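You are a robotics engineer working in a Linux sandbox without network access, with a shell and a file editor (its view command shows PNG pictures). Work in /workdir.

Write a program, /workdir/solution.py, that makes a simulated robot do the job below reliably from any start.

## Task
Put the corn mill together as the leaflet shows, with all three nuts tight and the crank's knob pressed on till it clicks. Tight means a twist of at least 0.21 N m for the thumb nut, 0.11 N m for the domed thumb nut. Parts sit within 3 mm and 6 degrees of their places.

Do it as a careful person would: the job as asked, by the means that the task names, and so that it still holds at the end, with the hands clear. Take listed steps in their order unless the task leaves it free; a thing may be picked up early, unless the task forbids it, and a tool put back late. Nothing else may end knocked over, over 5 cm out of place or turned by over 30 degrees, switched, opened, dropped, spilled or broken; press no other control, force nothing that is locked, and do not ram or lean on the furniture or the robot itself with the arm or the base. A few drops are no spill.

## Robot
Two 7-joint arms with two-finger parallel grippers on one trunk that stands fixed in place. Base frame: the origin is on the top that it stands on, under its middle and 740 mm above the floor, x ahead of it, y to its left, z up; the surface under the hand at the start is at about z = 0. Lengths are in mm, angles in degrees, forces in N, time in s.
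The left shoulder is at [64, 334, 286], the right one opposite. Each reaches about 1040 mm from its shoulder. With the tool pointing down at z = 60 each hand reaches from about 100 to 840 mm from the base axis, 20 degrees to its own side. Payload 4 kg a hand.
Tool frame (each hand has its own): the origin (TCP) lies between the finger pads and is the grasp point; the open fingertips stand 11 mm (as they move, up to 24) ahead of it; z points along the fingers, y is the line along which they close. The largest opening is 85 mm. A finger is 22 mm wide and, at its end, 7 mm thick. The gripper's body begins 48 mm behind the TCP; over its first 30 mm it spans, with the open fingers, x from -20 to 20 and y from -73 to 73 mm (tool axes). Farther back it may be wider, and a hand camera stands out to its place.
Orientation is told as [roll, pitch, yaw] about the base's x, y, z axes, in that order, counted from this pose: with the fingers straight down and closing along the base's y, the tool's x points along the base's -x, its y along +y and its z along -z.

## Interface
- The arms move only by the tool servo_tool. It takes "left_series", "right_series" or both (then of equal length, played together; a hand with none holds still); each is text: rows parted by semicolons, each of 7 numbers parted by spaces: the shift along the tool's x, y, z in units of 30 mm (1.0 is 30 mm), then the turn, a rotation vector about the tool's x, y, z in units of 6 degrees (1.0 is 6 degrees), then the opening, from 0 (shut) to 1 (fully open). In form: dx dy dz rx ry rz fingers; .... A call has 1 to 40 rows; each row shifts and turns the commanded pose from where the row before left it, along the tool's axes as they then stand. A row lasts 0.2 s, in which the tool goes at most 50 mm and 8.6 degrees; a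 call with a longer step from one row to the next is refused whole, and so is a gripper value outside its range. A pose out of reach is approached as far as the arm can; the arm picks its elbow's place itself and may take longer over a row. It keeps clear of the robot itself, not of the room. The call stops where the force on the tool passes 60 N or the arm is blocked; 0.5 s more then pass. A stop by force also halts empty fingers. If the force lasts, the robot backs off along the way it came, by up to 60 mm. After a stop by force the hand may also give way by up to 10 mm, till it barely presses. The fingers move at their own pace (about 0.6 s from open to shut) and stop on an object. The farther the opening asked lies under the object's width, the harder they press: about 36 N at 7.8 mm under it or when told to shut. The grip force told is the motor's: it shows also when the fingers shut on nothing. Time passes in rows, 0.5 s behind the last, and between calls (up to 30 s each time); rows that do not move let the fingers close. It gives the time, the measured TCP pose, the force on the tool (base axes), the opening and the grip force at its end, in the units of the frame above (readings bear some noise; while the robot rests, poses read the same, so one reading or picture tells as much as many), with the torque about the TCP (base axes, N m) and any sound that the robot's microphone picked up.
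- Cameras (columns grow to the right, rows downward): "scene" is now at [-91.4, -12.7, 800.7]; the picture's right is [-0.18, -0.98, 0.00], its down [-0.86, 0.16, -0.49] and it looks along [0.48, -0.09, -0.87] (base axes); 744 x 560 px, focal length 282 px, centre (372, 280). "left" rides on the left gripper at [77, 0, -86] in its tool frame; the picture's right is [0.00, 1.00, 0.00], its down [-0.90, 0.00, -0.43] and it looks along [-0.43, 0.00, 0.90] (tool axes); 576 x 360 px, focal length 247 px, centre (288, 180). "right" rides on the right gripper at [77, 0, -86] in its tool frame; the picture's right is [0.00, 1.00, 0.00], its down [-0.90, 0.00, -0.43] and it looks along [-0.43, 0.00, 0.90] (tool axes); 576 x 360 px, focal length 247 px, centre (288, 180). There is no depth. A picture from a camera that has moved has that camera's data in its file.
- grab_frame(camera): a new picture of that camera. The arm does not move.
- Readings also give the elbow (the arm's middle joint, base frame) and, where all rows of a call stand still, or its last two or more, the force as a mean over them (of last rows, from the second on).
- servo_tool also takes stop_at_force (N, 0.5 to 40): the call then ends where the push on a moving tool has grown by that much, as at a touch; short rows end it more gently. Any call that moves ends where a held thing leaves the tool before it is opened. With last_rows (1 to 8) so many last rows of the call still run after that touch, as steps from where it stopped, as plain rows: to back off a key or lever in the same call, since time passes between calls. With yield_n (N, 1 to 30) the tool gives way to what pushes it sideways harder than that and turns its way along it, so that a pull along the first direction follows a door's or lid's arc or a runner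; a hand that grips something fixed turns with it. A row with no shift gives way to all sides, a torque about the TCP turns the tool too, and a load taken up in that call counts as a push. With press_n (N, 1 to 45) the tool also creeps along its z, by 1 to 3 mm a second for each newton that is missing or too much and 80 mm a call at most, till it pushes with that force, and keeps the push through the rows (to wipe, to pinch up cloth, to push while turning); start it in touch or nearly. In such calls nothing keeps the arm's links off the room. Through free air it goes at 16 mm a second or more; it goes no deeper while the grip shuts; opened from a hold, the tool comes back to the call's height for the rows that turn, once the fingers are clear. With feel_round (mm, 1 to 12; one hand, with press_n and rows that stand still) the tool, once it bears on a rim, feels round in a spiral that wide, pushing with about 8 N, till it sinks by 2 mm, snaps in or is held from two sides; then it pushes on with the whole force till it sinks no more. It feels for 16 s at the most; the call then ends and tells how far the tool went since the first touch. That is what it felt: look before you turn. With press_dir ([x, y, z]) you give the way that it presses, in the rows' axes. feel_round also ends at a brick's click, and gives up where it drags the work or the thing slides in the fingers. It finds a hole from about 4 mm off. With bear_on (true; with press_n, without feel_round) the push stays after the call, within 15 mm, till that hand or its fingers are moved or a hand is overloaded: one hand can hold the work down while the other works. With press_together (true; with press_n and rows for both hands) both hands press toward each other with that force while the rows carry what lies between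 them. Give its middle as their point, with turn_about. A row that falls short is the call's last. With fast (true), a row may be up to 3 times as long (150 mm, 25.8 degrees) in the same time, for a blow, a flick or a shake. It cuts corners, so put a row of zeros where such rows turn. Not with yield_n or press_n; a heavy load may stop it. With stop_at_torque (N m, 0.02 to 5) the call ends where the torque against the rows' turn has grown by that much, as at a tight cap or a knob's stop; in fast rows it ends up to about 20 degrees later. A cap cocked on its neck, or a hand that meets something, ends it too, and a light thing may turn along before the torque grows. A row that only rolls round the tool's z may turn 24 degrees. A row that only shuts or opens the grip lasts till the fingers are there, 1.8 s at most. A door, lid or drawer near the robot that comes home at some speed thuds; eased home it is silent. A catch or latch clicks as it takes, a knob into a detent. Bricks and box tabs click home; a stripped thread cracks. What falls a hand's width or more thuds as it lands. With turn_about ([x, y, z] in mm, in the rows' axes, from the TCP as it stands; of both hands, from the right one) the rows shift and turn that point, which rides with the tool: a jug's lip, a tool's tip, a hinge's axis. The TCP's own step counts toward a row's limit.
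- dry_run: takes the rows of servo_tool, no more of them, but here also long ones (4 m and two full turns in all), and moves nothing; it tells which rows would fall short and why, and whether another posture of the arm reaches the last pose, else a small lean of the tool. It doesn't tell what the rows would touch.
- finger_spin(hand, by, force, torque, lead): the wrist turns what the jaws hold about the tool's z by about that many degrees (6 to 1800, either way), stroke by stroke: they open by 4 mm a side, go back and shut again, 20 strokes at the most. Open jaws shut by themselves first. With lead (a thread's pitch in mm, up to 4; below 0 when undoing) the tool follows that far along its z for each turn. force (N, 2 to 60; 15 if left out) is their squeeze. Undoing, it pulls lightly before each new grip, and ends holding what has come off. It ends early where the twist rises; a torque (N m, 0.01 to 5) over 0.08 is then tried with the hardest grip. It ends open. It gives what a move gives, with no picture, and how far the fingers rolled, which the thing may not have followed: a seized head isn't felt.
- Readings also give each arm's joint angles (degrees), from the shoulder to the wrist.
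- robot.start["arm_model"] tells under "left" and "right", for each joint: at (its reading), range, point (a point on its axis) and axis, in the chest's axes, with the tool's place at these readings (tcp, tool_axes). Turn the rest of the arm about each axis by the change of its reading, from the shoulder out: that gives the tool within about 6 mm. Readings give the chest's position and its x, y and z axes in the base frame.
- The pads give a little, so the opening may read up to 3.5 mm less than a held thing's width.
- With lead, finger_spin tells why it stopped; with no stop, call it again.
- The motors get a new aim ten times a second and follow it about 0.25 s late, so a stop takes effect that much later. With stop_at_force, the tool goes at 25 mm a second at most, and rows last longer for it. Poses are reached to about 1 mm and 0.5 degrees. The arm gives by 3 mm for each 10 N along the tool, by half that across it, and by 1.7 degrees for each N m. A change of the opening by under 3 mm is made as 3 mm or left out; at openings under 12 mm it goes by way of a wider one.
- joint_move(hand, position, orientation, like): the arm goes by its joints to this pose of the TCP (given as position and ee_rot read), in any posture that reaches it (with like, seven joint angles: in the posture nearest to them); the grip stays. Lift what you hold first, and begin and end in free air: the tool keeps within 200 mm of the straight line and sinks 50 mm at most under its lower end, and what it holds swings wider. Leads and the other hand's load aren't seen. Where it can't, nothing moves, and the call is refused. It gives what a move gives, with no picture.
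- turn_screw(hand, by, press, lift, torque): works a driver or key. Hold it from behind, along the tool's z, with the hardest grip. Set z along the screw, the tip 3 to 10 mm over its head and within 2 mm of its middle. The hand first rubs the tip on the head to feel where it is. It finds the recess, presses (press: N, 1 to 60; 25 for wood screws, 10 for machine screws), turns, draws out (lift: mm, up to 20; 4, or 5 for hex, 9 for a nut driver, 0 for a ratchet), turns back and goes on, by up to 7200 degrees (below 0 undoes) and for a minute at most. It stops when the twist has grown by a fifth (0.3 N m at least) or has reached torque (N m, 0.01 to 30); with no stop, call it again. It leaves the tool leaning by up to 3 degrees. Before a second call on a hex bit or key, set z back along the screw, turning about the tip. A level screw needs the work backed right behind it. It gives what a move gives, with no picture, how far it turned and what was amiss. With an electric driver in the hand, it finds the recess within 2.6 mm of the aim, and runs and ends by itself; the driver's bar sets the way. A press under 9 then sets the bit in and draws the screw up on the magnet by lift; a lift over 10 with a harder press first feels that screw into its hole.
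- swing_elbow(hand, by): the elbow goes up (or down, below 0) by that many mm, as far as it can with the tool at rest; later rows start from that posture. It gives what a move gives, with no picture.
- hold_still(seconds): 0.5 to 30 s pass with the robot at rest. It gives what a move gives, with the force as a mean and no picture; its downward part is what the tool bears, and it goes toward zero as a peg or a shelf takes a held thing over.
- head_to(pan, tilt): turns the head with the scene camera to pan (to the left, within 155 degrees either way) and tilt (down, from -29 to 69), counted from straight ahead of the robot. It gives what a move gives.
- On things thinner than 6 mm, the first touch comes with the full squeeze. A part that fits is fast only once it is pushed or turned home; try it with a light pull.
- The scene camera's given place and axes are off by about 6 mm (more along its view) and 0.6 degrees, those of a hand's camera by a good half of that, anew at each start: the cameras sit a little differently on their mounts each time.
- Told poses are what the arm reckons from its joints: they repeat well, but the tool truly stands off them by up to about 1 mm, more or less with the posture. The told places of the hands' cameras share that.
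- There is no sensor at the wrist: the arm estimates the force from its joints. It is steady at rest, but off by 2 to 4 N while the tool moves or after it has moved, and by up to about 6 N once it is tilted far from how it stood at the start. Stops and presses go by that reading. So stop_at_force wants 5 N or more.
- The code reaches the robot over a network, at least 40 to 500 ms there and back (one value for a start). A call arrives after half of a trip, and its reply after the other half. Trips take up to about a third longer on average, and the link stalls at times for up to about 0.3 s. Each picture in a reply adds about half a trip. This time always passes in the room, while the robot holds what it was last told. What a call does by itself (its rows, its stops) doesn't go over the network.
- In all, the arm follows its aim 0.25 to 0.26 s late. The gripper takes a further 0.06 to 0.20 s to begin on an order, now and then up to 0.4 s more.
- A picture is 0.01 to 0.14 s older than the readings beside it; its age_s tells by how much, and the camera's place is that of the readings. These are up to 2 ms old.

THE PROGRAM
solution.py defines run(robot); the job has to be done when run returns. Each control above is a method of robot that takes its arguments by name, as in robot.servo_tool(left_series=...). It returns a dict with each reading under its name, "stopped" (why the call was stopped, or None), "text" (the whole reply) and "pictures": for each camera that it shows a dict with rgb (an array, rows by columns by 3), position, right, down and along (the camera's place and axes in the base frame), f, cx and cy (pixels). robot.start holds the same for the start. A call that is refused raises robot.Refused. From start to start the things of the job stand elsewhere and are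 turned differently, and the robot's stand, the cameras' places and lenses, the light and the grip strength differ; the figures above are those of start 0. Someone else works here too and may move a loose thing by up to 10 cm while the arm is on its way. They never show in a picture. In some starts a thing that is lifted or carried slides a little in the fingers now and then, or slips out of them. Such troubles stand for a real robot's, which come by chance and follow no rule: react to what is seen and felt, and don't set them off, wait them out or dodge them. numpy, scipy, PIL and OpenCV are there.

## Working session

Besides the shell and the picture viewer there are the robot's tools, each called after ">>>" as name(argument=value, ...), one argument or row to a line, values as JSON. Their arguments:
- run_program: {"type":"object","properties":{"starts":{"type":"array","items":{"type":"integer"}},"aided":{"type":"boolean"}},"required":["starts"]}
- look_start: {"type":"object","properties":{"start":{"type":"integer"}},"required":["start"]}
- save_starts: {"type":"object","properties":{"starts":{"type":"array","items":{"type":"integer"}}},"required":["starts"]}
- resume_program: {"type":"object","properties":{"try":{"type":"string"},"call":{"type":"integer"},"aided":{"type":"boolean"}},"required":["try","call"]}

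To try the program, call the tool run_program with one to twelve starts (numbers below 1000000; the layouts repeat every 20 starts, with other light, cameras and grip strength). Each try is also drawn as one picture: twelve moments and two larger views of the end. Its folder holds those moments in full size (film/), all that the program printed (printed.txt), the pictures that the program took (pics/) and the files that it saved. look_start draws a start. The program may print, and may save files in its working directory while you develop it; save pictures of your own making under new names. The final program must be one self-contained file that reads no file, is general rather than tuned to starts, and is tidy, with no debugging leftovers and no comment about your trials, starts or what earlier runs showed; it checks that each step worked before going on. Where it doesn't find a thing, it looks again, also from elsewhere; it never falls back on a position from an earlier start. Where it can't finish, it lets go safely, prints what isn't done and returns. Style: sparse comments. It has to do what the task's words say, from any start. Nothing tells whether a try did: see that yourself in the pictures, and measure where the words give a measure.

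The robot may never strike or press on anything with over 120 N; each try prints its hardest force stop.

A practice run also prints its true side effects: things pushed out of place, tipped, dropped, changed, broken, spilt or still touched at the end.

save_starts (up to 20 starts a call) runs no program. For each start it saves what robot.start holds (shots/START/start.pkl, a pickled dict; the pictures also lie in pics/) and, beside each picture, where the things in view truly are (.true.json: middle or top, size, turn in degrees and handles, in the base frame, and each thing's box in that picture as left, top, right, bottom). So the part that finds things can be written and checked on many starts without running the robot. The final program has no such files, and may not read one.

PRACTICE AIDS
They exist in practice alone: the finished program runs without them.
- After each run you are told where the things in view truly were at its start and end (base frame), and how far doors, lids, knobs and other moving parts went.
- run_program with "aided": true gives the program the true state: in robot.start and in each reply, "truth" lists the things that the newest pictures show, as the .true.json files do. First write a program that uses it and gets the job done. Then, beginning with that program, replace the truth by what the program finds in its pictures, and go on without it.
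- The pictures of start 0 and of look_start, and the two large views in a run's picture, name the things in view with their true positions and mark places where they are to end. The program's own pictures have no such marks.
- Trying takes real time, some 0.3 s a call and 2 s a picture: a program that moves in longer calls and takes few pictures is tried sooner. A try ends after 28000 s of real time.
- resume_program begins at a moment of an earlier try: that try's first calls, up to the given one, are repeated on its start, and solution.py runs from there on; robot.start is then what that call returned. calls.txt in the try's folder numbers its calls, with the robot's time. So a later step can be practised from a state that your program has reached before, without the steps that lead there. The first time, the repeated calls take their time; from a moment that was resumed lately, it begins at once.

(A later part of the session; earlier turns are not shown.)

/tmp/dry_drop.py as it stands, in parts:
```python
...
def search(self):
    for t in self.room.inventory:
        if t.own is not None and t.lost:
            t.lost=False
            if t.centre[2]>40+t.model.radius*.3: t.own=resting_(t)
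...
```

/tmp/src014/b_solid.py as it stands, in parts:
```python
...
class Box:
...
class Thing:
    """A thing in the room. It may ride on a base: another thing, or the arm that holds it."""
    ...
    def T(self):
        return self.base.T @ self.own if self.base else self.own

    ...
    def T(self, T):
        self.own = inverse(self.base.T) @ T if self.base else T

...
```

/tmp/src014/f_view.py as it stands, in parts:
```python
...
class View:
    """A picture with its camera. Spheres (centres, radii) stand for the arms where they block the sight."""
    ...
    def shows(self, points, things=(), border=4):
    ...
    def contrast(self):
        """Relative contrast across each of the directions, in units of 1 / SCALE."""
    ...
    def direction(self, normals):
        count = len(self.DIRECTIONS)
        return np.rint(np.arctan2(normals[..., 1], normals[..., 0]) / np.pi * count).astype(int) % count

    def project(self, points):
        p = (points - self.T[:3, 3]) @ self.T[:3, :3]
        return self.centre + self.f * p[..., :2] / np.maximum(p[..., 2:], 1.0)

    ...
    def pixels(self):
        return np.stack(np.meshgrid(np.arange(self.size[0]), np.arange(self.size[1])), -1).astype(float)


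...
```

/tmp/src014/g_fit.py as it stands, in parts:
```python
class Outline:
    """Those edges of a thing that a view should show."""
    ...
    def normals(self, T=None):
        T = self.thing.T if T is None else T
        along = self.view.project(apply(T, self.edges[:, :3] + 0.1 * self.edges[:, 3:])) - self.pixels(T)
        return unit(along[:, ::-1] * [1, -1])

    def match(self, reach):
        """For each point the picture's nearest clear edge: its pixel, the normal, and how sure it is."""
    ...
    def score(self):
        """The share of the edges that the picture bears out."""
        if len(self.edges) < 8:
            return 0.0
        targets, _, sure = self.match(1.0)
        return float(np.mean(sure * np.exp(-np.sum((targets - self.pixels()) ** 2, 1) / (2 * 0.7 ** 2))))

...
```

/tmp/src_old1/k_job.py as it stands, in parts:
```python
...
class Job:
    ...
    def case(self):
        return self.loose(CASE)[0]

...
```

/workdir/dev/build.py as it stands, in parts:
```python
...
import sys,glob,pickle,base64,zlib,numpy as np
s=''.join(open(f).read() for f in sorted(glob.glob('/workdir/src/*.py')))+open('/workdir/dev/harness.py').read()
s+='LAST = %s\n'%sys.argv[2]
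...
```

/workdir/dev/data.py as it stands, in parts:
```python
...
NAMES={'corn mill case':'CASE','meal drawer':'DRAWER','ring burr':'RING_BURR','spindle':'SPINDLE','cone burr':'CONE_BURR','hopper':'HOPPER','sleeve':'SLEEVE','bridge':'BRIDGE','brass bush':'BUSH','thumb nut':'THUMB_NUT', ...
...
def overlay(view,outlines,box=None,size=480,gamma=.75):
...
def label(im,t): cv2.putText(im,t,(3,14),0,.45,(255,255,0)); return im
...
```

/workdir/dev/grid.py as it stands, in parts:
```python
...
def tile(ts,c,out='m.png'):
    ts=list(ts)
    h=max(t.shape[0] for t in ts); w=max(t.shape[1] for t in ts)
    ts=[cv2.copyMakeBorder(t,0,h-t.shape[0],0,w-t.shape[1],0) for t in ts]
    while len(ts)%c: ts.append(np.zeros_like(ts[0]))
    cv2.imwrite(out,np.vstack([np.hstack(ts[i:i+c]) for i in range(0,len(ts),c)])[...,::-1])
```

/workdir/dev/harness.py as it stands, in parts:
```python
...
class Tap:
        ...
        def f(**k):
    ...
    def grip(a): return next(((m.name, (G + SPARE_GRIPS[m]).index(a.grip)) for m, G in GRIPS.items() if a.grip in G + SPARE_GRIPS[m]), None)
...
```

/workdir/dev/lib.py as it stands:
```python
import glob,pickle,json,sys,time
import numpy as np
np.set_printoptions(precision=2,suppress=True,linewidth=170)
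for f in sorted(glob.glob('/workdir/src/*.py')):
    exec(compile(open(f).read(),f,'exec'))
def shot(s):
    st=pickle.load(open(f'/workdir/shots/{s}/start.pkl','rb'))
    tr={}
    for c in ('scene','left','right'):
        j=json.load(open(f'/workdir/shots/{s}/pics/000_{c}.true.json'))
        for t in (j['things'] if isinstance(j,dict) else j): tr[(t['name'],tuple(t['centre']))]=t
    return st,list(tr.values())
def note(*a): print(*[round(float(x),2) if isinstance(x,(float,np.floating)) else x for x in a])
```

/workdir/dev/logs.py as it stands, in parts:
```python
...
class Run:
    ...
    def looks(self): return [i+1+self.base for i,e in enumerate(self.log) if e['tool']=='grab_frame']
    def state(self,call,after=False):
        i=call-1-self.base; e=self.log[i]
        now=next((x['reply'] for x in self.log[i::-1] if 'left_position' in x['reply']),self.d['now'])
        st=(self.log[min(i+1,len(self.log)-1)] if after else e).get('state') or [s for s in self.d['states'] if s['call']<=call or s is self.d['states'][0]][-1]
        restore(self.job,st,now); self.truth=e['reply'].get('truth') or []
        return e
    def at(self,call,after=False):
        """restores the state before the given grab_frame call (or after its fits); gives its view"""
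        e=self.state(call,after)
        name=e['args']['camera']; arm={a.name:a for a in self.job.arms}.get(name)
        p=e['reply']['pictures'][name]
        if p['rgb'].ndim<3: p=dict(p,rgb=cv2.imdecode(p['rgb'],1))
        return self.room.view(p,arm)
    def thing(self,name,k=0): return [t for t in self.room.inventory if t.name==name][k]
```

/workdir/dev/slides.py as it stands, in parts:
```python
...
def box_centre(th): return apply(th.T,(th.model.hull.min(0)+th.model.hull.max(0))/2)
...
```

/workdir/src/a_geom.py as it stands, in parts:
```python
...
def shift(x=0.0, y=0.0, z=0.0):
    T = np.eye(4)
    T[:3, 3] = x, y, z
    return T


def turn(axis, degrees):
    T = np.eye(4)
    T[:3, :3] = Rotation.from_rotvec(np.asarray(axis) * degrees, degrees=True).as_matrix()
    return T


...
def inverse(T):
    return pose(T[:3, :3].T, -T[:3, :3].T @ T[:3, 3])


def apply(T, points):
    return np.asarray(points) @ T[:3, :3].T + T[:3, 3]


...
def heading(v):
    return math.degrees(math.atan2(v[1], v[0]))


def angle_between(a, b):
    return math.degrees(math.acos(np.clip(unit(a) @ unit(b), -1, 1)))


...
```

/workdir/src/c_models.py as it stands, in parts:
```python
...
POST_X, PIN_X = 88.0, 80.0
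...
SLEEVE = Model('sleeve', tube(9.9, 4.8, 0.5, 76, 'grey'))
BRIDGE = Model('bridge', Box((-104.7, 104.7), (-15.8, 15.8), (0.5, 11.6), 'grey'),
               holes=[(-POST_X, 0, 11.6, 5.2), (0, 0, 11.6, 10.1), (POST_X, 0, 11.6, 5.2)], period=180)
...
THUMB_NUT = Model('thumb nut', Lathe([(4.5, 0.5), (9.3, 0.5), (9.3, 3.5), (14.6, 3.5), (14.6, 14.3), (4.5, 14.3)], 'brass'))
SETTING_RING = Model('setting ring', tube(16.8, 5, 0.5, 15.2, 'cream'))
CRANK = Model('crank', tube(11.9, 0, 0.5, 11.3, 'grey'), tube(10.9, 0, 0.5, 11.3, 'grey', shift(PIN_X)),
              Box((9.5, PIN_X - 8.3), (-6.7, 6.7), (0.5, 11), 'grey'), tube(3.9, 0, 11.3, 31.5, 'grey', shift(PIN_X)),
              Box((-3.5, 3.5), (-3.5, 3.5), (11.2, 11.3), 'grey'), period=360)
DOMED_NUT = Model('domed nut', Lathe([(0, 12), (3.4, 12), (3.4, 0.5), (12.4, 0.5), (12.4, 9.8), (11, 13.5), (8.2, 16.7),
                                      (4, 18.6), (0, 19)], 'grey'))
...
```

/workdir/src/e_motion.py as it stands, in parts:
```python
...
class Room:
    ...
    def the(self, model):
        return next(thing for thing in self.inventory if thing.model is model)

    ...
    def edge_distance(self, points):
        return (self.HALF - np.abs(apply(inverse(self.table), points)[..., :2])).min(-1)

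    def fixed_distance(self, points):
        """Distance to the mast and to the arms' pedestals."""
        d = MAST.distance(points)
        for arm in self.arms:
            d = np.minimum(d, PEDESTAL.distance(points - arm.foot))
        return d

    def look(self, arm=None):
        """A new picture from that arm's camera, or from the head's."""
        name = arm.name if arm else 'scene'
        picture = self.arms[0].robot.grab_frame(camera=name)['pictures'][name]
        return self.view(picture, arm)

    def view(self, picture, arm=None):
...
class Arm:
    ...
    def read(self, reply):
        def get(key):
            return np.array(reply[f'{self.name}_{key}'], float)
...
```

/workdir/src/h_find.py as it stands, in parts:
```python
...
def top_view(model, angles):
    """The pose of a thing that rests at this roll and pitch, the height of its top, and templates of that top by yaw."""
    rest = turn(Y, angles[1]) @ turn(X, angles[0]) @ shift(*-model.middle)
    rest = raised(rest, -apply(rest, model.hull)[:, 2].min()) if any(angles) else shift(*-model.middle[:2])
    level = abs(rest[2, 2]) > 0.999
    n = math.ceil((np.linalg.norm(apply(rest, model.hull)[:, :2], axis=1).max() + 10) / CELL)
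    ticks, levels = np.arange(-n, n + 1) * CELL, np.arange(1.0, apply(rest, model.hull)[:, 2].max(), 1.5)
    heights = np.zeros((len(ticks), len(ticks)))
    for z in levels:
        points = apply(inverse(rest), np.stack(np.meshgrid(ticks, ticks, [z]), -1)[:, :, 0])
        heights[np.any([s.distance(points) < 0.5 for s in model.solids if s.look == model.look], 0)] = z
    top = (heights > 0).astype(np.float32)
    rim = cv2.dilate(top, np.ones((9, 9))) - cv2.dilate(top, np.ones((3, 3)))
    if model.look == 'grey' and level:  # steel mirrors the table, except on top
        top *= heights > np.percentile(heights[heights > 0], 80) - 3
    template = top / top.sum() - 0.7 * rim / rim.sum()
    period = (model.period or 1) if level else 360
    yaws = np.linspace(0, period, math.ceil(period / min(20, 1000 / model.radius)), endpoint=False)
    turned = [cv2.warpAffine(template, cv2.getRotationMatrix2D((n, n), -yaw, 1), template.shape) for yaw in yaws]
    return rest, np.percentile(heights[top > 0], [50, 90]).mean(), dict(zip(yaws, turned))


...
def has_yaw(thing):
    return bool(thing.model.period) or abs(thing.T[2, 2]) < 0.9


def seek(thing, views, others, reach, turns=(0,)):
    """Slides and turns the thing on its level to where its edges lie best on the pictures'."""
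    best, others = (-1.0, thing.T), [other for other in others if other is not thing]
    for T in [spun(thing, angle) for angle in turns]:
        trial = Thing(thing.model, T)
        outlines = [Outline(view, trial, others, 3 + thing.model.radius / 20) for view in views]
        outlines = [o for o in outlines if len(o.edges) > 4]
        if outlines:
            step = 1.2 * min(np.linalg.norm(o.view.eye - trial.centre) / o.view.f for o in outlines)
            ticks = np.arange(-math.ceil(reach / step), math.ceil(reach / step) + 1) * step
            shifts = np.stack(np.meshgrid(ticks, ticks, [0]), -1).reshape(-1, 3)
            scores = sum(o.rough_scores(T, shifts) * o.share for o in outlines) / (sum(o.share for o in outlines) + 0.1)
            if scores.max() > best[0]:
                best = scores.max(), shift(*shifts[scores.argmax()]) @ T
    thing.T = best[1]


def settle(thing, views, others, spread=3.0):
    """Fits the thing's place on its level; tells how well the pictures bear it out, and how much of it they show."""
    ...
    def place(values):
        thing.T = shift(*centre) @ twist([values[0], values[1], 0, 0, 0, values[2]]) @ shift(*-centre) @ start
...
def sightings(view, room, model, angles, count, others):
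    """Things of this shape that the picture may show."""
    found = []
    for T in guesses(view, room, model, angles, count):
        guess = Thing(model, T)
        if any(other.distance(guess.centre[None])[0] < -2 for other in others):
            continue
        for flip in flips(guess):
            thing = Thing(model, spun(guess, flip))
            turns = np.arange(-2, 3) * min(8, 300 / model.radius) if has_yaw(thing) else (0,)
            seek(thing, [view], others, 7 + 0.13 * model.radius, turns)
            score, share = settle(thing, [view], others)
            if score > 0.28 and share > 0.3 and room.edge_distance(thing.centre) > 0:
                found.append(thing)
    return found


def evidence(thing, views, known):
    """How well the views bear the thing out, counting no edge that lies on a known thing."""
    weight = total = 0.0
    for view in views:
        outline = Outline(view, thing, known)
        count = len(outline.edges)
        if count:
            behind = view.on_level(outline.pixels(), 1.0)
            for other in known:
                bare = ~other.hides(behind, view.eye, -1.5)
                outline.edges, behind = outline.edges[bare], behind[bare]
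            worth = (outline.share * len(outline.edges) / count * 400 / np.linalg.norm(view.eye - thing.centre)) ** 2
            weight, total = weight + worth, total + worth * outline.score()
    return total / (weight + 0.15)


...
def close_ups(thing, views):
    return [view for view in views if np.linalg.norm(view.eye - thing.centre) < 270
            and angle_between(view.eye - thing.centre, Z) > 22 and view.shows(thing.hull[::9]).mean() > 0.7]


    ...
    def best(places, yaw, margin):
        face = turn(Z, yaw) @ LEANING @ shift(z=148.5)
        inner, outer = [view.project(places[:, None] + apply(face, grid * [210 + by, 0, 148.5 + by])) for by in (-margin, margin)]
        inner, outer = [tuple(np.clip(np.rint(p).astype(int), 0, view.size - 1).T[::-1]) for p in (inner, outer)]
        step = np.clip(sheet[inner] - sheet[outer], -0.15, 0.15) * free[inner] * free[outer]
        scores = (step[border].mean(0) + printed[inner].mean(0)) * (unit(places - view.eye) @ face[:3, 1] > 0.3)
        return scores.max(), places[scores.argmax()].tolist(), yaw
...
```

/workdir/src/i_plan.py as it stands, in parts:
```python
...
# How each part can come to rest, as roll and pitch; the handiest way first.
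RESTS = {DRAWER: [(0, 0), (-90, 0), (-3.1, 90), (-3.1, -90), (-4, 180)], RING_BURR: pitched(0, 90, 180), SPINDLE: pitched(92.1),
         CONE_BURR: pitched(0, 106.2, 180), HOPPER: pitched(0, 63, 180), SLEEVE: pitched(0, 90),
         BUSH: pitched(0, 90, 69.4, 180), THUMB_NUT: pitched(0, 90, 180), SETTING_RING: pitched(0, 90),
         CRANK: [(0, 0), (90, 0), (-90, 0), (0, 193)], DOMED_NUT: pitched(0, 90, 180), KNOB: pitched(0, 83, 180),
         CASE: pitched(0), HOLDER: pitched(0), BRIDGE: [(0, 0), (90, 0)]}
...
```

```bash
cd /workdir && export OMP_NUM_THREADS=1 OPENBLAS_NUM_THREADS=1 && tail -n 3 /tmp/o0.txt; cat > dev/mk_feats.py <<'E'
exec(open('/workdir/dev/slides.py').read().split("if __name__")[0])
def note(*a): pass
part=int(sys.argv[1]); data=pickle.load(open('/workdir/dev/cands%d.pkl'%part,'rb')); R=None
def feats(o):
    if len(o.edges)<8: return np.zeros((0,3))
    targets,_,sure=o.match(1.0); px=o.pixels(); d=np.sum((targets-px)**2,1)
    u,v=np.clip(np.rint(targets).astype(int),0,o.view.size-1).T
    return np.c_[sure,d,o.view.contrast[o.view.direction(o.normals()),v,u]/View.SCALE]
for d in data:
    g=d['g']; t=g['t']
    if R is None or R.dir.split('/')[-1]!=g['run']: R=Run(g['run'])
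    model=globals()[NAMES[t['name']]]; views=[R.at(c) for c in g['close'][:2]]; known=[R.room.inventory[i] for i in d['known']]
    for c in d['C']:
        x=Thing(model,c['T']); c['joint']=[feats(Outline(v,x,known)) for v in views]; c['ev']=evidence(x,views,known); c['own']=[]; c['centre']=box_centre(x)
        for v in views:
            y=Thing(model,c['T']); settle(y,[v],known,1.0); c['own'].append(feats(Outline(v,y,known)))
pickle.dump(data,open('/workdir/dev/feats%d.pkl'%part,'wb'))
E
(python dev/mk_feats.py 0 & python dev/mk_feats.py 1; wait); cat > /tmp/t2.py <<'E'
exec(open('/workdir/dev/data.py').read())
data=sum((pickle.load(open('/workdir/dev/feats%d.pkl'%p,'rb')) for p in (0,1)),[])
for d in data:
    t=d['g']['t']
    if 10<t['tilt']<175 and d['C']:
        c=max(d['C'],key=lambda c:c['ev']); T=c['T']
        print(d['g']['run'][4:],t['name'],t['tilt'],t['yaw'],'|',c['rest'],'z-heading %.0f x-heading %.0f'%(heading(T[:,2]),heading(T[:,0])),'%.2f'%c['ev'],(c['centre']-t['centre']).round())
E
python /tmp/t2.py
```

```text
016_start6 spindle 92 4 1s
016_start6 cone burr 180 14 1s
016_start6 cone burr 106 18 1s
start11 thumb nut 90 45.0 | (0, 90) z-heading 134 x-heading 134 0.64 [-0. -0. -1.]
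start11 cone burr 106 -1.0 | (0, 106.2) z-heading -81 x-heading 99 0.64 [ 0. -0. -1.]
start11 sleeve 90 -56.0 | (0, 90) z-heading -146 x-heading -146 0.51 [ 1. -1. -0.]
start11 brass bush 70 -111.0 | (0, 69.4) z-heading 160 x-heading 160 0.57 [-0.  0.  0.]
start17 crank 91 -55.0 | (90, 0) z-heading -145 x-heading -55 0.64 [1. 1. 1.]
start17 domed thumb nut 90 179.0 | (0, 90) z-heading 90 x-heading 90 0.66 [ 0.  0. -1.]
start17 domed thumb nut 90 -180.0 | (0, 90) z-heading 91 x-heading 91 0.66 [ 0.  0. -1.]
start17 domed thumb nut 90 180.0 | (0, 90) z-heading 91 x-heading 91 0.53 [ 0.  2. -1.]
start17 ring burr 90 -167.0 | (0, 90) z-heading -77 x-heading -77 0.65 [-0.  0. -0.]
start17 spindle 92 -107.0 | (0, 92.1) z-heading 137 x-heading -43 0.61 [ 0.  1. -0.]
start17 sleeve 90 56.0 | (0, 90) z-heading 146 x-heading 146 0.59 [ 0.  0. -0.]
start17 sleeve 90 90.0 | (0, 90) z-heading 180 x-heading 180 0.52 [ 0.  0. -0.]
start19 crank 167 98.0 | (0, 193) z-heading 98 x-heading 98 0.71 [-0.  0. -0.]
start19 crank knob 83 -139.0 | (0, 83) z-heading 9 x-heading 9 0.71 [0. 0. 0.]
start19 domed thumb nut 90 40.0 | (0, 90) z-heading 129 x-heading 129 0.72 [ 0. -0. -1.]
start4 hopper 63 31.0 | (0, 63) z-heading 121 x-heading 121 0.57 [-0.  0. -0.]
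start4 ring burr 90 -8.0 | (0, 90) z-heading -99 x-heading -99 0.62 [ 0. -1. -0.]
start4 hopper 63 32.0 | (0, 63) z-heading 108 x-heading 108 0.56 [-1.  0. -0.]
start4 sleeve 90 -49.0 | (0, 90) z-heading 41 x-heading 41 0.68 [-0.  0. -0.]
start6 meal drawer 90 12.0 | (-3.1, -90) z-heading 102 x-heading -75 0.47 [ 1. -0.  2.]
start6 spindle 92 -124.0 | (0, 92.1) z-heading 145 x-heading -35 0.43 [ 0.  2. -0.]
start6 spindle 92 3.0 | (0, 92.1) z-heading -86 x-heading 94 0.55 [-0. -1. -0.]
start6 spindle 92 5.0 | (0, 92.1) z-heading -85 x-heading 95 0.54 [ 0. -0. -0.]
start6 cone burr 106 15.0 | (0, 106.2) z-heading 90 x-heading -90 0.59 [-0. -0.  0.]
start1 meal drawer 90 -39.0 | (-3.1, 90) z-heading 51 x-heading 48 0.39 [-1.  1.  2.]
start1 ring burr 90 -153.0 | (0, 90) z-heading 118 x-heading 118 0.61 [ 1.  0. -0.]
start10 thumb nut 90 -90.0 | (0, 90) z-heading 0 x-heading 0 0.60 [ 1.  0. -1.]
start10 thumb nut 90 -91.0 | (0, 90) z-heading -4 x-heading -4 0.58 [ 1. -0. -1.]
start12 crank 91 47.0 | (90, 0) z-heading -44 x-heading 46 0.62 [ 14. -14.   1.]
start12 crank 91 -128.0 | (-90, 0) z-heading -39 x-heading -129 0.58 [0. 1. 1.]
start12 thumb nut 90 90.0 | (0, 90) z-heading -2 x-heading -2 0.68 [ 1.  0. -1.]
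start12 spindle 92 -172.0 | (0, 92.1) z-heading 98 x-heading -82 0.65 [-0.  1. -0.]
start12 sleeve 90 116.0 | (0, 90) z-heading -154 x-heading -154 0.82 [ 0.  1. -0.]
start12 sleeve 90 147.0 | (0, 90) z-heading 57 x-heading 57 0.71 [-0. -1. -0.]
start16 crank knob 83 177.0 | (0, 83) z-heading 112 x-heading 112 0.58 [-0.  1.  0.]
start3 setting ring 90 103.0 | (0, 90) z-heading 12 x-heading 12 0.66 [ 0.  1. -0.]
start3 setting ring 90 90.0 | (0, 90) z-heading 180 x-heading 180 0.62 [-1.  0.  1.]
start3 domed thumb nut 90 176.0 | (0, 90) z-heading -89 x-heading -89 0.64 [ 0.  0. -1.]
start3 domed thumb nut 90 -91.0 | (0, 90) z-heading 0 x-heading 0 0.70 [-0.  0. -1.]
```

```bash
cd /workdir && export OMP_NUM_THREADS=1 OPENBLAS_NUM_THREADS=1 && cat > /tmp/t2.py <<'E'
exec(open('/workdir/dev/data.py').read())
data=sum((pickle.load(open('/workdir/dev/feats%d.pkl'%p,'rb')) for p in (0,1)),[])
def pts(f,s=.7,k=0): return f[:,0]*np.exp(-f[:,1]/(2*s*s))*(1 if not k else f[:,2]**2/(f[:,2]**2+k*k))
def mean(key,**k): return lambda c:np.concatenate([pts(f,**k) for f in c[key]]).mean()
def total(key,lam,**k): return lambda c:(np.concatenate([pts(f,**k) for f in c[key]])-lam).sum()
rules={'ev':lambda c:c['ev'],'own':mean('own'),'j.3':total('joint',.3),'o.3':total('own',.3),'o.2':total('own',.2),'o.4':total('own',.4),'o.3s.5':total('own',.3,s=.5),'o.25k':total('own',.25,k=.025),'o.2k.5':total('own',.2,k=.025,s=.5)}
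M=[]
for d in data:
    t=d['g']['t']; C=[c for c in d['C'] if sum(map(len,c['own']))>8]
    if not C: print('none',d['g']['run'],t['name'],t['tilt']); continue
    sym=t['name'] in('sleeve','setting ring','bridge')
    def tilt(c): return angle_between(c['T'][:3,2],Z)
    good=[c for c in C if (abs(tilt(c)-t['tilt'])<8 or sym and abs(180-tilt(c)-t['tilt'])<8) and np.linalg.norm((c['centre']-t['centre'])[:2])<3]
    if not good: print('no good',d['g']['run'],t['name'],t['tilt'],[(c['rest'],(c['centre']-t['centre']).round(),round(c['ev'],2)) for c in C][:4]); continue
    ref=max(good,key=lambda c:rules['o.3'](c)); n=sum(map(len,ref['own']))
    def same(c):
        a=angle_between(c['T'][:3,2],ref['T'][:3,2]); b=angle_between(c['T'][:3,0],ref['T'][:3,0])
        return (a<12 or sym and a>168) and (b<12 or t['name'] not in('crank','meal drawer')) and np.linalg.norm(c['centre']-ref['centre'])<3
    bad=[c for c in C if not same(c)]
    if not bad: continue
    m=[(max(map(r,filter(same,C)))-max(map(r,bad)))/(1 if k in('ev','own') else n) for k,r in rules.items()]; M.append(m)
    if min(m)<.04: print('%-8s %-16s %3d'%(d['g']['run'][4:],t['name'],t['tilt']),np.array(m),'rival',max(bad,key=rules['o.3'])['rest'],'%.2f'%ref['ev'])
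M=np.array(M); print(list(rules)); print('wrong',(M<0).sum(0),'<.03',(M<.03).sum(0),'median',np.median(M,0),len(M))
E
python /tmp/t2.py
```

```text
start17  crank             91 [0.03 0.05 0.03 0.05 0.05 0.05 0.04 0.05 0.04] rival (-90, 0) 0.64
start17  domed thumb nut  180 [0.02 0.18 0.11 0.24 0.26 0.22 0.21 0.26 0.23] rival (0, 90) 0.63
start17  domed thumb nut  180 [0.04 0.18 0.09 0.22 0.24 0.21 0.2  0.22 0.2 ] rival (0, 90) 0.59
start6   meal drawer       90 [0.04 0.16 0.08 0.17 0.17 0.16 0.14 0.17 0.15] rival (-3.1, 90) 0.47
start6   spindle           92 [0.02 0.04 0.02 0.04 0.05 0.04 0.   0.05 0.01] rival (0, 92.1) 0.43
start1   meal drawer       90 [0.02 0.06 0.05 0.06 0.06 0.06 0.02 0.06 0.03] rival (-3.1, 90) 0.39
start10  thumb nut         90 [0.11 0.1  0.08 0.05 0.03 0.07 0.05 0.04 0.02] rival (0, 90) 0.60
start12  crank             91 [-0.   -0.01 -0.01 -0.01 -0.01 -0.01 -0.03 -0.02 -0.03] rival (90, 0) 0.62
start12  crank             91 [0.06 0.06 0.03 0.03 0.01 0.04 0.03 0.02 0.01] rival (90, 0) 0.58
start12  domed thumb nut    0 [-0.03  0.01 -0.03  0.01  0.01  0.01  0.02  0.02  0.03] rival (0, 0) 0.47
start16  thumb nut        180 [-0.    0.09  0.06  0.16  0.19  0.13  0.12  0.17  0.15] rival (0, 0) 0.43
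start16  crank knob         0 [0.03 0.01 0.04 0.01 0.01 0.01 0.02 0.01 0.02] rival (0, 0) 0.50
no good 016_start16 meal drawer 0 [((0, 0), array([-10.,  14.,  -0.]), np.float64(0.31)), ((0, 0), array([-8., 11., -0.]), np.float64(0.25)), ((0, 0), array([  9., -15.,  -0.]), np.float64(0.24)), ((0, 0), array([-7., 17., -0.]), np.float64(0.25))]
['ev', 'own', 'j.3', 'o.3', 'o.2', 'o.4', 'o.3s.5', 'o.25k', 'o.2k.5']
wrong [3 1 2 1 1 1 1 1 1] <.03 [7 3 4 4 4 3 6 4 7] median [0.22 0.25 0.22 0.23 0.23 0.25 0.22 0.23 0.21] 86
```

```bash
cd /workdir && export OMP_NUM_THREADS=1 OPENBLAS_NUM_THREADS=1 && cat > /tmp/t1.py <<'E'
exec(open('/workdir/dev/slides.py').read().split("if __name__")[0])
data=sum((pickle.load(open('/workdir/dev/feats%d.pkl'%p,'rb')) for p in (0,1)),[]); ims=[]
for d in data:
    g=d['g']; t=g['t']; key=(g['run'][4:],t['name'],t['tilt'])
    if key in(('start12','crank',91),('start16','meal drawer',0),('start1','meal drawer',90)) and t['centre'][0]>20:
        R=Run(g['run']); model=globals()[NAMES[t['name']]]
        C=sorted(d['C'],key=lambda c:-c['ev'])
        for c in g['close'][:2]:
            v=R.at(c)
            for k in C[:2]:
                x=Thing(model,k['T']); settle(x,[v],[],1.)
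                ims.append(label(overlay(v,[Outline(v,x,[R.room.inventory[i] for i in d['known']])],size=460),'%s %d %s %.2f'%(key[0],c,k['rest'],k['ev'])))
tile(ims,4)
E
python /tmp/t1.py
```

```text
(no output)
```

View /workdir/m.png

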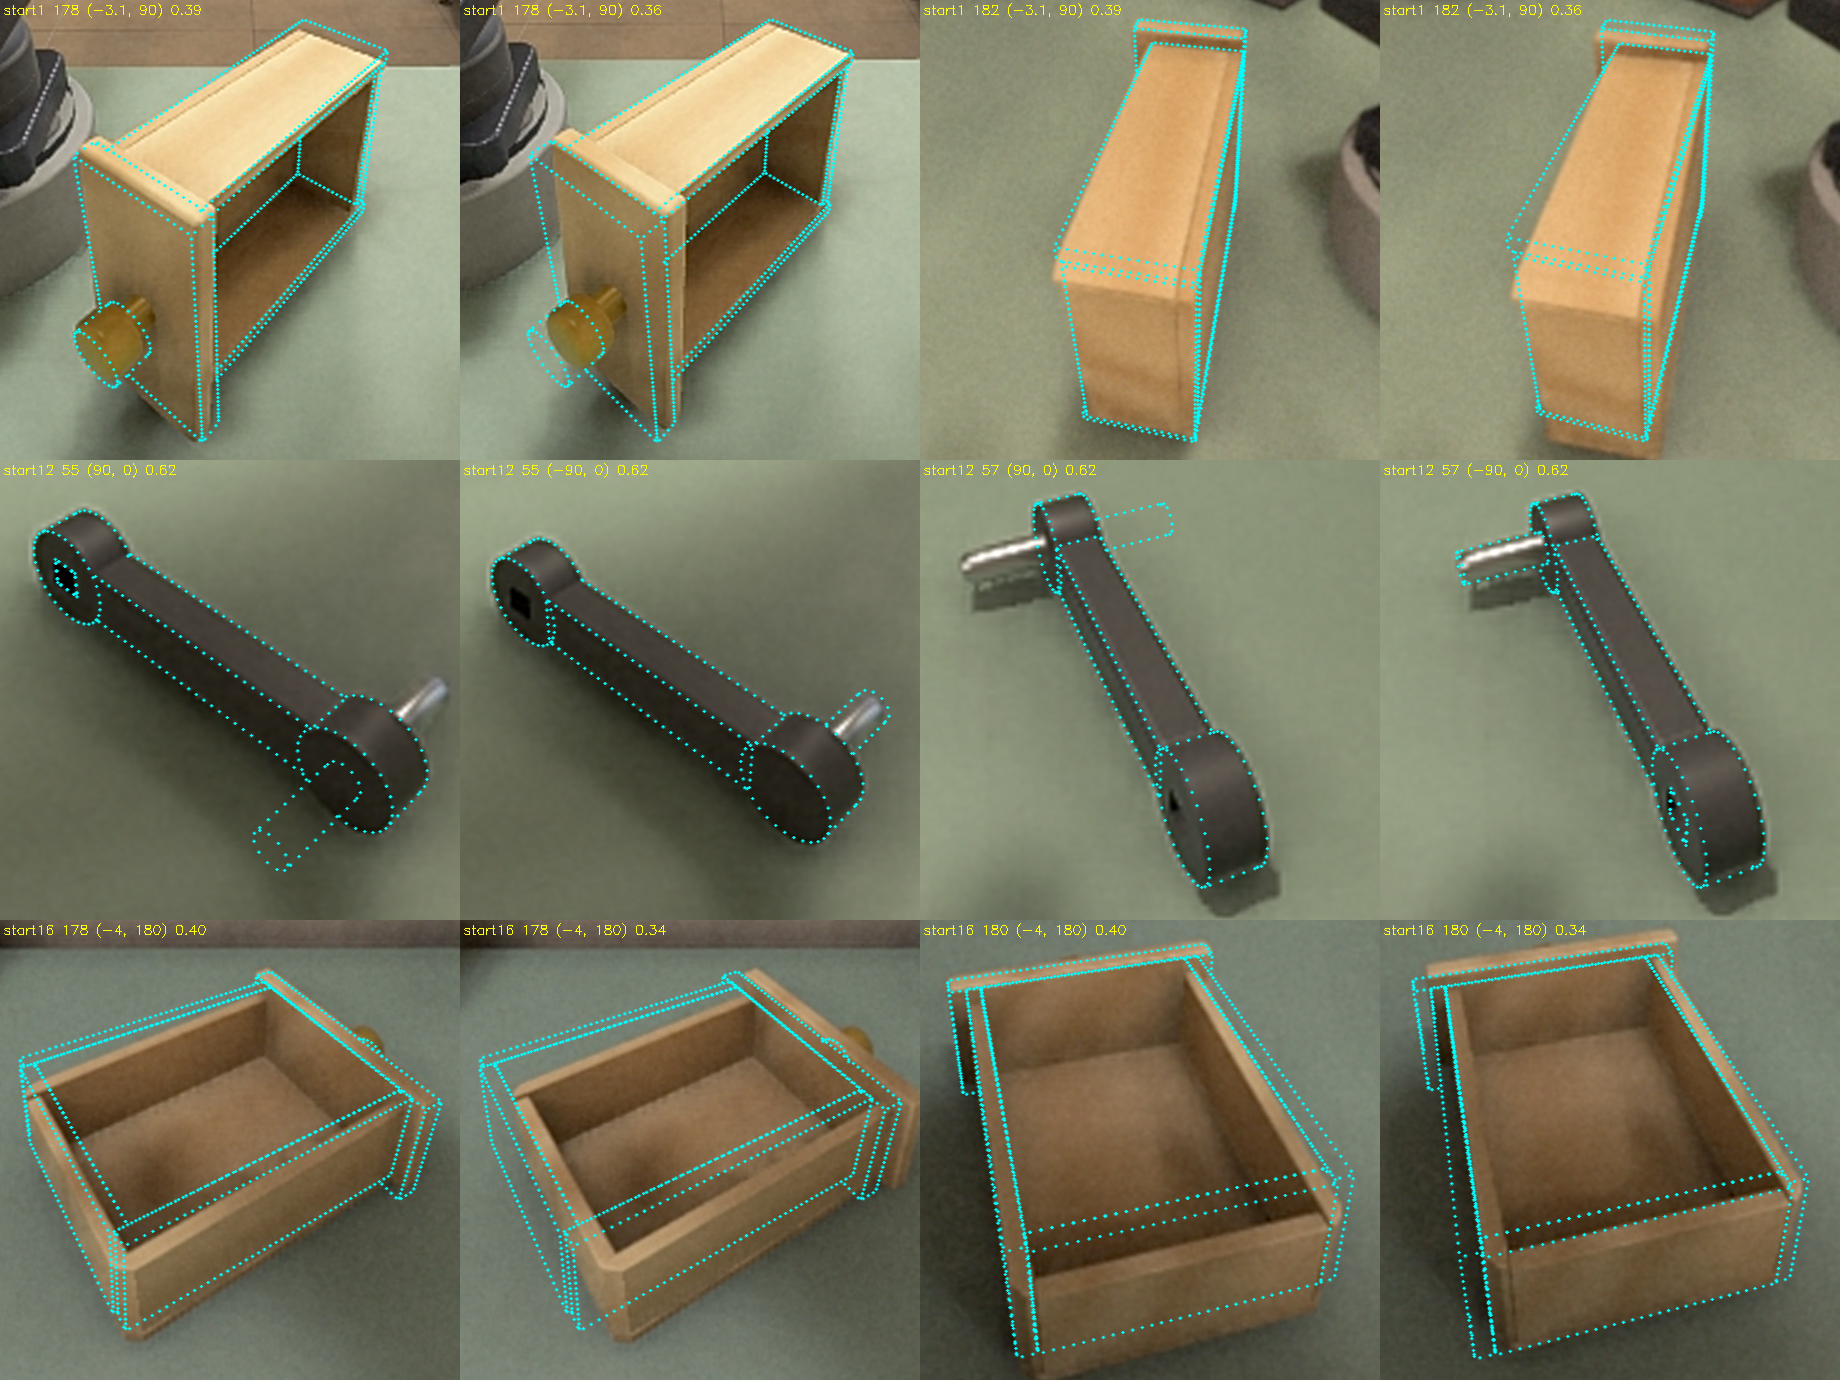

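```bash
cd /workdir && export OMP_NUM_THREADS=1 OPENBLAS_NUM_THREADS=1 && cat > /tmp/t1.py <<'E'
exec(open('/workdir/dev/slides.py').read().split("if __name__")[0])
tops=[]
for name in sorted(glob.glob('/workdir/runs/01[4-6]_*')):
    R=Run(os.path.basename(name)); hi={}
    for i,e in enumerate(R.log):
        r=e['reply']; st=e.get('state')
        if not st or 'left_position' not in r: continue
        for n in('left','right'):
            held=[t[0] for t in st['things'] if t[2]==n]
            if held: hi.setdefault(n,[held[0],0]); hi[n][1]=max(hi[n][1],r[n+'_position'][2])
            elif n in hi:
                h=hi.pop(n)
                if '016' not in name: tops.append(h)
        if '016' in name and ('left the tool' in (r.get('stopped') or '')):
            R.state(i+1+R.base); arm=next((a for a in R.job.arms if a.load),None)
            if not arm: continue
            p=np.array(r[arm.name+'_position']); q=apply(inverse(R.job.case.T),p)
            print(name[-11:],i+1,arm.load.name,'tilt',arm.grip and arm.grip.tilt,e['tool'],'z %.0f'%p[2],'from case',q[:2].round(),'gap',R.log[i-1]['reply'].get(arm.name+'_finger_gap'))
z=np.array([t[1] for t in tops]); print(len(z),np.percentile(z,[25,50,75,90]),(z>330).mean())
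E
python /tmp/t1.py; grep -H -E "slipped" runs/016*/notes.txt | sed -E 's/runs.016_//; s/.notes.txt//' | cut -c1-90
```

```text
016_start10 157 thumb nut tilt -60 servo_tool z 59 from case [-185.  147.] gap 29.6
016_start10 202 drawer tilt 0 servo_tool z 85 from case [ 157. -173.] gap 8.0
016_start10 263 ring burr tilt 15 servo_tool z 62 from case [  76. -507.] gap 55.6
016_start11 442 sleeve tilt 0 servo_tool z 108 from case [-199.   76.] gap 18.0
016_start12 86 crank tilt 30 joint_move z 280 from case [ 327. -265.] gap 12.0
016_start12 122 domed nut tilt 50 joint_move z 131 from case [ 102. -137.] gap 24.4
016_start19 167 domed nut tilt 30 joint_move z 104 from case [293. -33.] gap 24.3
/016_start6 366 spindle tilt -45 joint_move z 320 from case [-296.   10.] gap 9.9
/016_start6 411 spindle tilt 65 servo_tool z 58 from case [-171.   74.] gap 9.9
/016_start6 483 cone burr tilt 30 servo_tool z 141 from case [-539.   -7.] gap 21.6
/016_start6 576 sleeve tilt 0 servo_tool z 162 from case [-286.   99.] gap 20.0
249 [279.8 395.3 395.9 431.8] 0.5662650602409639
start10:[157 478s] TROUBLE the thumb nut slipped out of the fingers
start10:[202 587s] TROUBLE the drawer slipped out of the fingers
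start10:[263 748s] TROUBLE the ring burr slipped out of the fingers
start11:[442 1017s] TROUBLE the sleeve slipped out of the fingers
start12:[86 217s] TROUBLE the crank slipped out of the fingers
start12:[122 350s] TROUBLE the domed nut slipped out of the fingers
start12:[199 547s] TROUBLE the thumb nut slipped out of the fingers
start17:[163 464s] TROUBLE the domed nut slipped out of the fingers
start19:[167 465s] TROUBLE the domed nut slipped out of the fingers
start6:[366 952s] TROUBLE the spindle slipped out of the fingers
start6:[411 1061s] TROUBLE the spindle slipped out of the fingers
start6:[483 1218s] TROUBLE the cone burr slipped out of the fingers
start6:[576 1413s] TROUBLE the sleeve slipped out of the fingers
```

```bash
cd /workdir && export OMP_NUM_THREADS=1 OPENBLAS_NUM_THREADS=1 && grep -h -A14 "set aside crank" runs/016_start17/notes.txt | grep -E "gripped|reach" | head -3; cat > /tmp/t1.py <<'E'
exec(open('/workdir/dev/slides.py').read().split("if __name__")[0])
ims=[]
for name in ('016_start17','016_start12','016_start3','016_start4'):
    R=Run(name); best=[]
    for c in R.looks():
        if c>130 or R.log[c-1]['args']['camera']=='scene' or R.log[c-1]['state']['table'] is None: continue
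        v=R.at(c,True); th=R.room.the(CRANK)
        if th.lost or th.base: continue
        p=apply(th.T,(PIN_X,0,22)); d=np.linalg.norm(p-v.eye)
        if d<200 and v.shows(p[None],(),25)[0] and angle_between(v.eye-p,th.T[:3,2])>25: best.append((d,c))
    for d,c in sorted(best)[:2]:
        v=R.at(c,True); th=R.room.the(CRANK); settle(th,[v],[]); m=v.project(apply(th.T,[(PIN_X,0,18)]))[0]; r=v.f*22/d
        ims.append(label(overlay(v,[Outline(v,th)],(m-r,m+r),440),'%s %d %.0f'%(name,c,d)))
tile(ims,4)
E
python /tmp/t1.py
```

```text
[60 185s] reach for crank right -40 29.54
[69 211s] gripped 8.1 7.8 27.4 [ 0.6 -0.4  2.9]
[88 260s] reach for setting ring right 45 16.34
```

View /workdir/m.png

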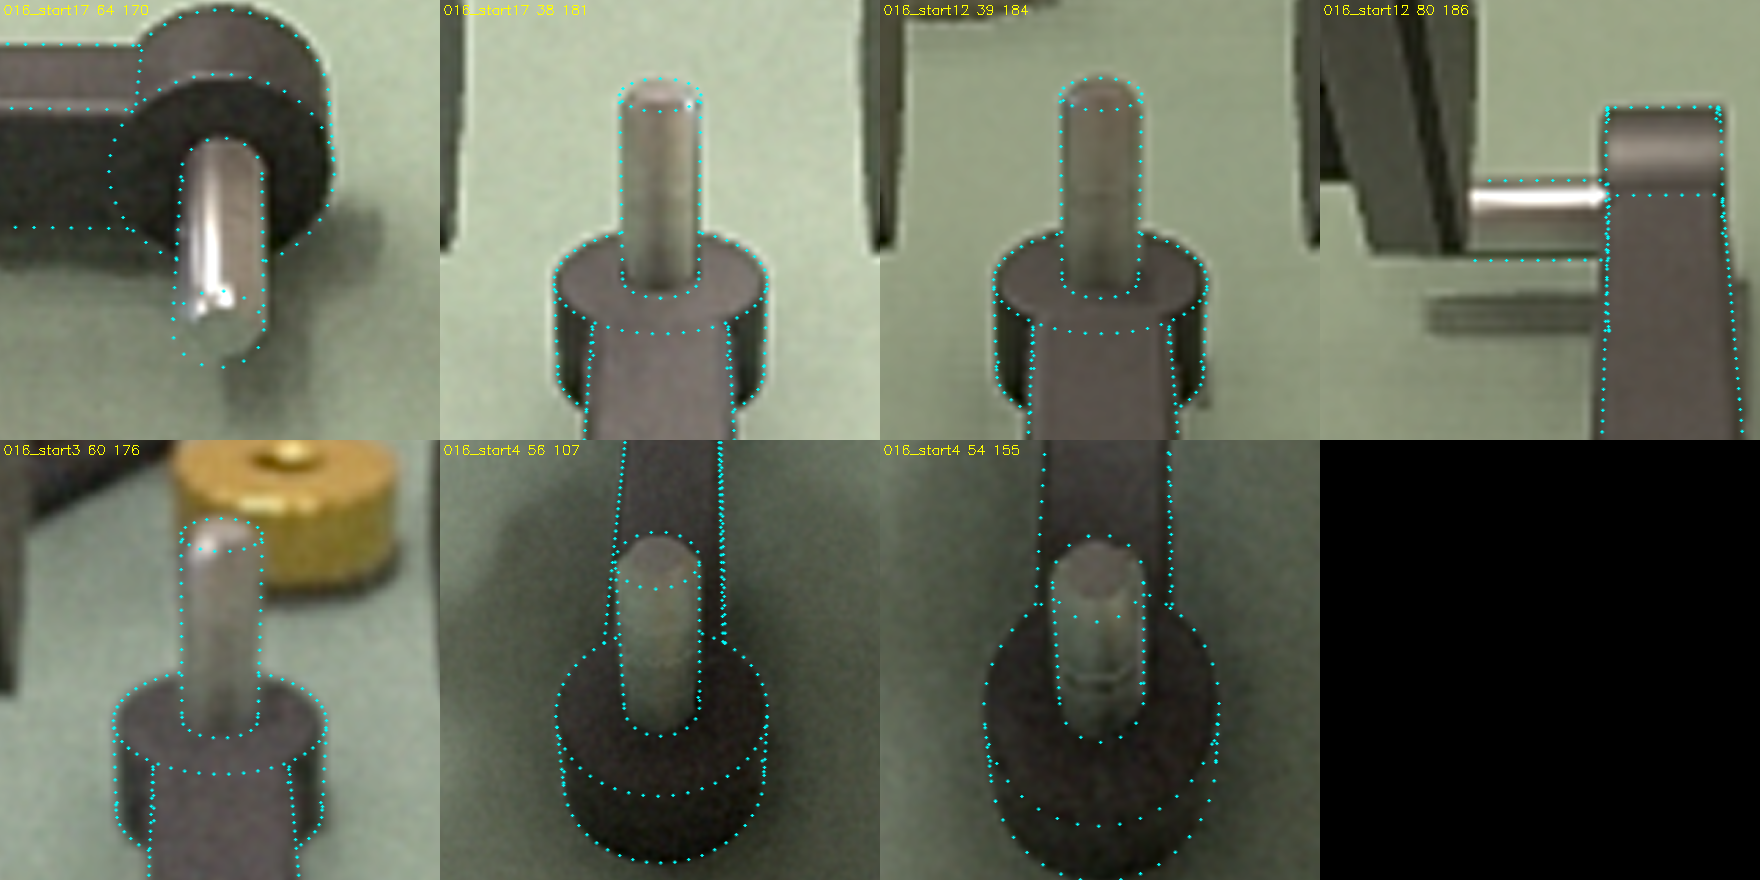

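```bash
cd /workdir && export OMP_NUM_THREADS=1 OPENBLAS_NUM_THREADS=1 && cat > /tmp/ed.py <<'E'
def sub(p,a,b,n=1):
    p='/workdir/src/'+p+'.py'; s=open(p).read()
    assert s.count(a)>=1, (p,a)
    assert n==0 or s.count(a)==n, (p,a,s.count(a))
    open(p,'w').write(s.replace(a,b))
E
python - <<'E'
exec(open('/tmp/ed.py').read())
sub('c_models',"Box((-3.5, 3.5), (-3.5, 3.5), (11.2, 11.3), 'grey')","Box((-3.5, 3.5), (-3.5, 3.5), (0.5, 11.3), 'grey')")
sub('h_find',"rest = turn(Y, angles[1]) @ turn(X, angles[0]) @ shift(*-model.middle)","rest = turn(X, angles[0]) @ turn(Y, angles[1]) @ shift(*-model.middle)")
sub('i_plan',"(-3.1, 90), (-3.1, -90), (-4, 180)]","(-3.1, 90), (-3.1, -90), (-4, 180)]")
sub('h_find',"""            if score > 0.28 and share > 0.3 and room.edge_distance(thing.centre) > 0:
                found.append(thing)
    return found

""","""            if score > 0.28 and share > 0.3 and room.has_space_for(thing):
                found.append(thing)
    return found


def poses_near(place, model, angles, views, others):
    \"\"\"The ways in which a thing that rests so, and faces any way, fits best round this place.\"\"\"
    start, count = Thing(model, shift(*place[:2]) @ top_view(model, angles)[0]), max(3, round(model.radius / 7))
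    turns = np.linspace(0, 360, 8 * count, endpoint=False).reshape(8, count) if has_yaw(start) else [(0,)]
    things = [Thing(model, start.T) for _ in turns]
    scores = [seek(thing, views, others, 4 + 0.3 * model.radius, some) for thing, some in zip(things, turns)]
    return [things[i] for i in np.argsort(scores)[-3:]]

""")
sub('h_find',"""                best = scores.max(), shift(*shifts[scores.argmax()]) @ T
    thing.T = best[1]
""","""                best = scores.max(), shift(*shifts[scores.argmax()]) @ T
    score, thing.T = best
    return score
""")
sub('h_find','''"""Slides and turns the thing on its level to where its edges lie best on the pictures'."""''','''"""Slides and turns the thing on its level to where its edges lie best on the pictures'; gives a rough score."""''')
sub('h_find',"""    weight = total = 0.0
    for view in views:
        outline = Outline(view, thing, known)
""","""    weight = total = 0.0
    close = close_ups(thing, views)
    for view in views:
        copy = Thing(thing.model, thing.T)
        if view in close:  # from close by, the camera's own error shows
            settle(copy, [view], known, 1.0)
        outline = Outline(view, copy, known)
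""")
sub('e_motion',"""    def look(self, arm=None):""","""    def has_space_for(self, thing):
        return self.edge_distance(thing.centre) > -15 and self.fixed_distance(thing.hull).min() > -5

    def look(self, arm=None):""")
E
cat > /tmp/t1.py <<'E'
exec(open('/workdir/dev/slides.py').read().split("if __name__")[0])
def note(*a): pass
G=pickle.load(open('/workdir/dev/close.pkl','rb')); R=None; part=int(sys.argv[1])
for g in G:
    t=g['t']
    if len(g['close'])<2 or g['run'].startswith('015') or sum(map(ord,g['run']))%2!=part: continue
    if R is None or R.dir.split('/')[-1]!=g['run']: R=Run(g['run'])
    model=globals()[NAMES[t['name']]]; q=np.array(t['centre'],float)
    views=[R.at(c) for c in g['close'][:2]]; room=R.room
    known=[o for o in room.things if np.linalg.norm(o.centre-q)>25 and o.base not in room.arms]; t0=time.time()
    C=[x for rest in RESTS[model] for x in poses_near(q+np.array([.6,-.6,0])*(3+.22*model.radius),model,rest,views,known)]
    for x in C: settle(x,views,known)
    S=sorted(((evidence(x,views,known),i) for i,x in enumerate(C)),reverse=True); x=C[S[0][1]]
    tilt=angle_between(x.T[:3,2],Z); sym=model in(SLEEVE,SETTING_RING,BRIDGE)
    ok=(abs(tilt-t['tilt'])<8 or sym and abs(180-tilt-t['tilt'])<8) and np.linalg.norm((box_centre(x)-q)[:2])<3
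    riv=next((s for s,i in S if (lambda a:a>12 and not(sym and a>168))(angle_between(C[i].T[:3,2],x.T[:3,2])) or model.period==360 and angle_between(C[i].T[:3,0],x.T[:3,0])>12),0)
    # the same views, a part that is not there
    f=max((evidence(y,views,known+[x]) for m in (DOMED_NUT,THUMB_NUT) for rest in RESTS[m] for y in poses_near(q+(model.radius+22)*X,m,rest,views,known+[x]) if settle(y,views,known+[x])),default=0)
    print(g['run'][4:],t['name'],t['tilt'],'OK' if ok else 'WRONG','%.2f rival %.2f false %.2f'%(S[0][0],riv,f),(box_centre(x)-q).round(),'%.0fs'%(time.time()-t0),flush=True)
E
(python /tmp/t1.py 0 > /tmp/o0.txt 2>&1 & python /tmp/t1.py 1 > /tmp/o1.txt 2>&1; wait); cat /tmp/o0.txt /tmp/o1.txt > /tmp/o.txt; wc -l /tmp/o.txt; python - <<'E'
import re,numpy as np
L=[(l.strip(),*map(float,re.search(r'(\d\.\d+) rival (\d\.\d+) false (\d\.\d+)',l).groups())) for l in open('/tmp/o.txt') if 'rival' in l]
for l,a,b,f in L:
    if 'WRONG' in l or a<.53 or a-b<.07 or f>.35 or 'drawer' in l or 'crank 9' in l: print(l)
print(np.percentile([l[1] for l in L],[0,5,50]),np.percentile([l[3] for l in L],[50,95,100]))
E
grep -v rival /tmp/o.txt | head
```

```text
97 /tmp/o.txt
start11 meal drawer 0 OK 0.64 rival 0.40 false 0.12 [-1.  0. -0.] 45s
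start17 crank 91 OK 0.69 rival 0.66 false 0.07 [1. 1. 1.] 6s
start17 domed thumb nut 90 OK 0.71 rival 0.65 false 0.12 [ 0.  0. -1.] 1s
start17 spindle 92 OK 0.47 rival 0.43 false 0.13 [-1. -0. -0.] 3s
start19 domed thumb nut 90 OK 0.71 rival 0.53 false 0.36 [ 0.  0. -1.] 1s
start4 meal drawer 0 OK 0.72 rival 0.54 false 0.25 [ 0.  1. -0.] 45s
start6 meal drawer 90 OK 0.66 rival 0.50 false 0.00 [ 1. -0. -1.] 35s
start6 spindle 92 OK 0.56 rival 0.41 false 0.51 [-0. -0. -0.] 2s
start1 meal drawer 90 OK 0.59 rival 0.44 false 0.20 [-1.  0. -1.] 36s
start10 meal drawer 0 OK 0.72 rival 0.53 false 0.07 [ 1. -0. -0.] 43s
start12 crank 91 OK 0.65 rival 0.64 false 0.12 [-1.  0.  1.] 6s
start12 crank 91 OK 0.57 rival 0.46 false 0.20 [-0.  1.  1.] 6s
start16 thumb nut 180 OK 0.56 rival 0.50 false 0.14 [-2.  2. -1.] 1s
start16 meal drawer 0 OK 0.68 rival 0.49 false 0.16 [ 0. -1. -0.] 31s
[0.47  0.568 0.71 ] [0.12 0.26 0.51]
```

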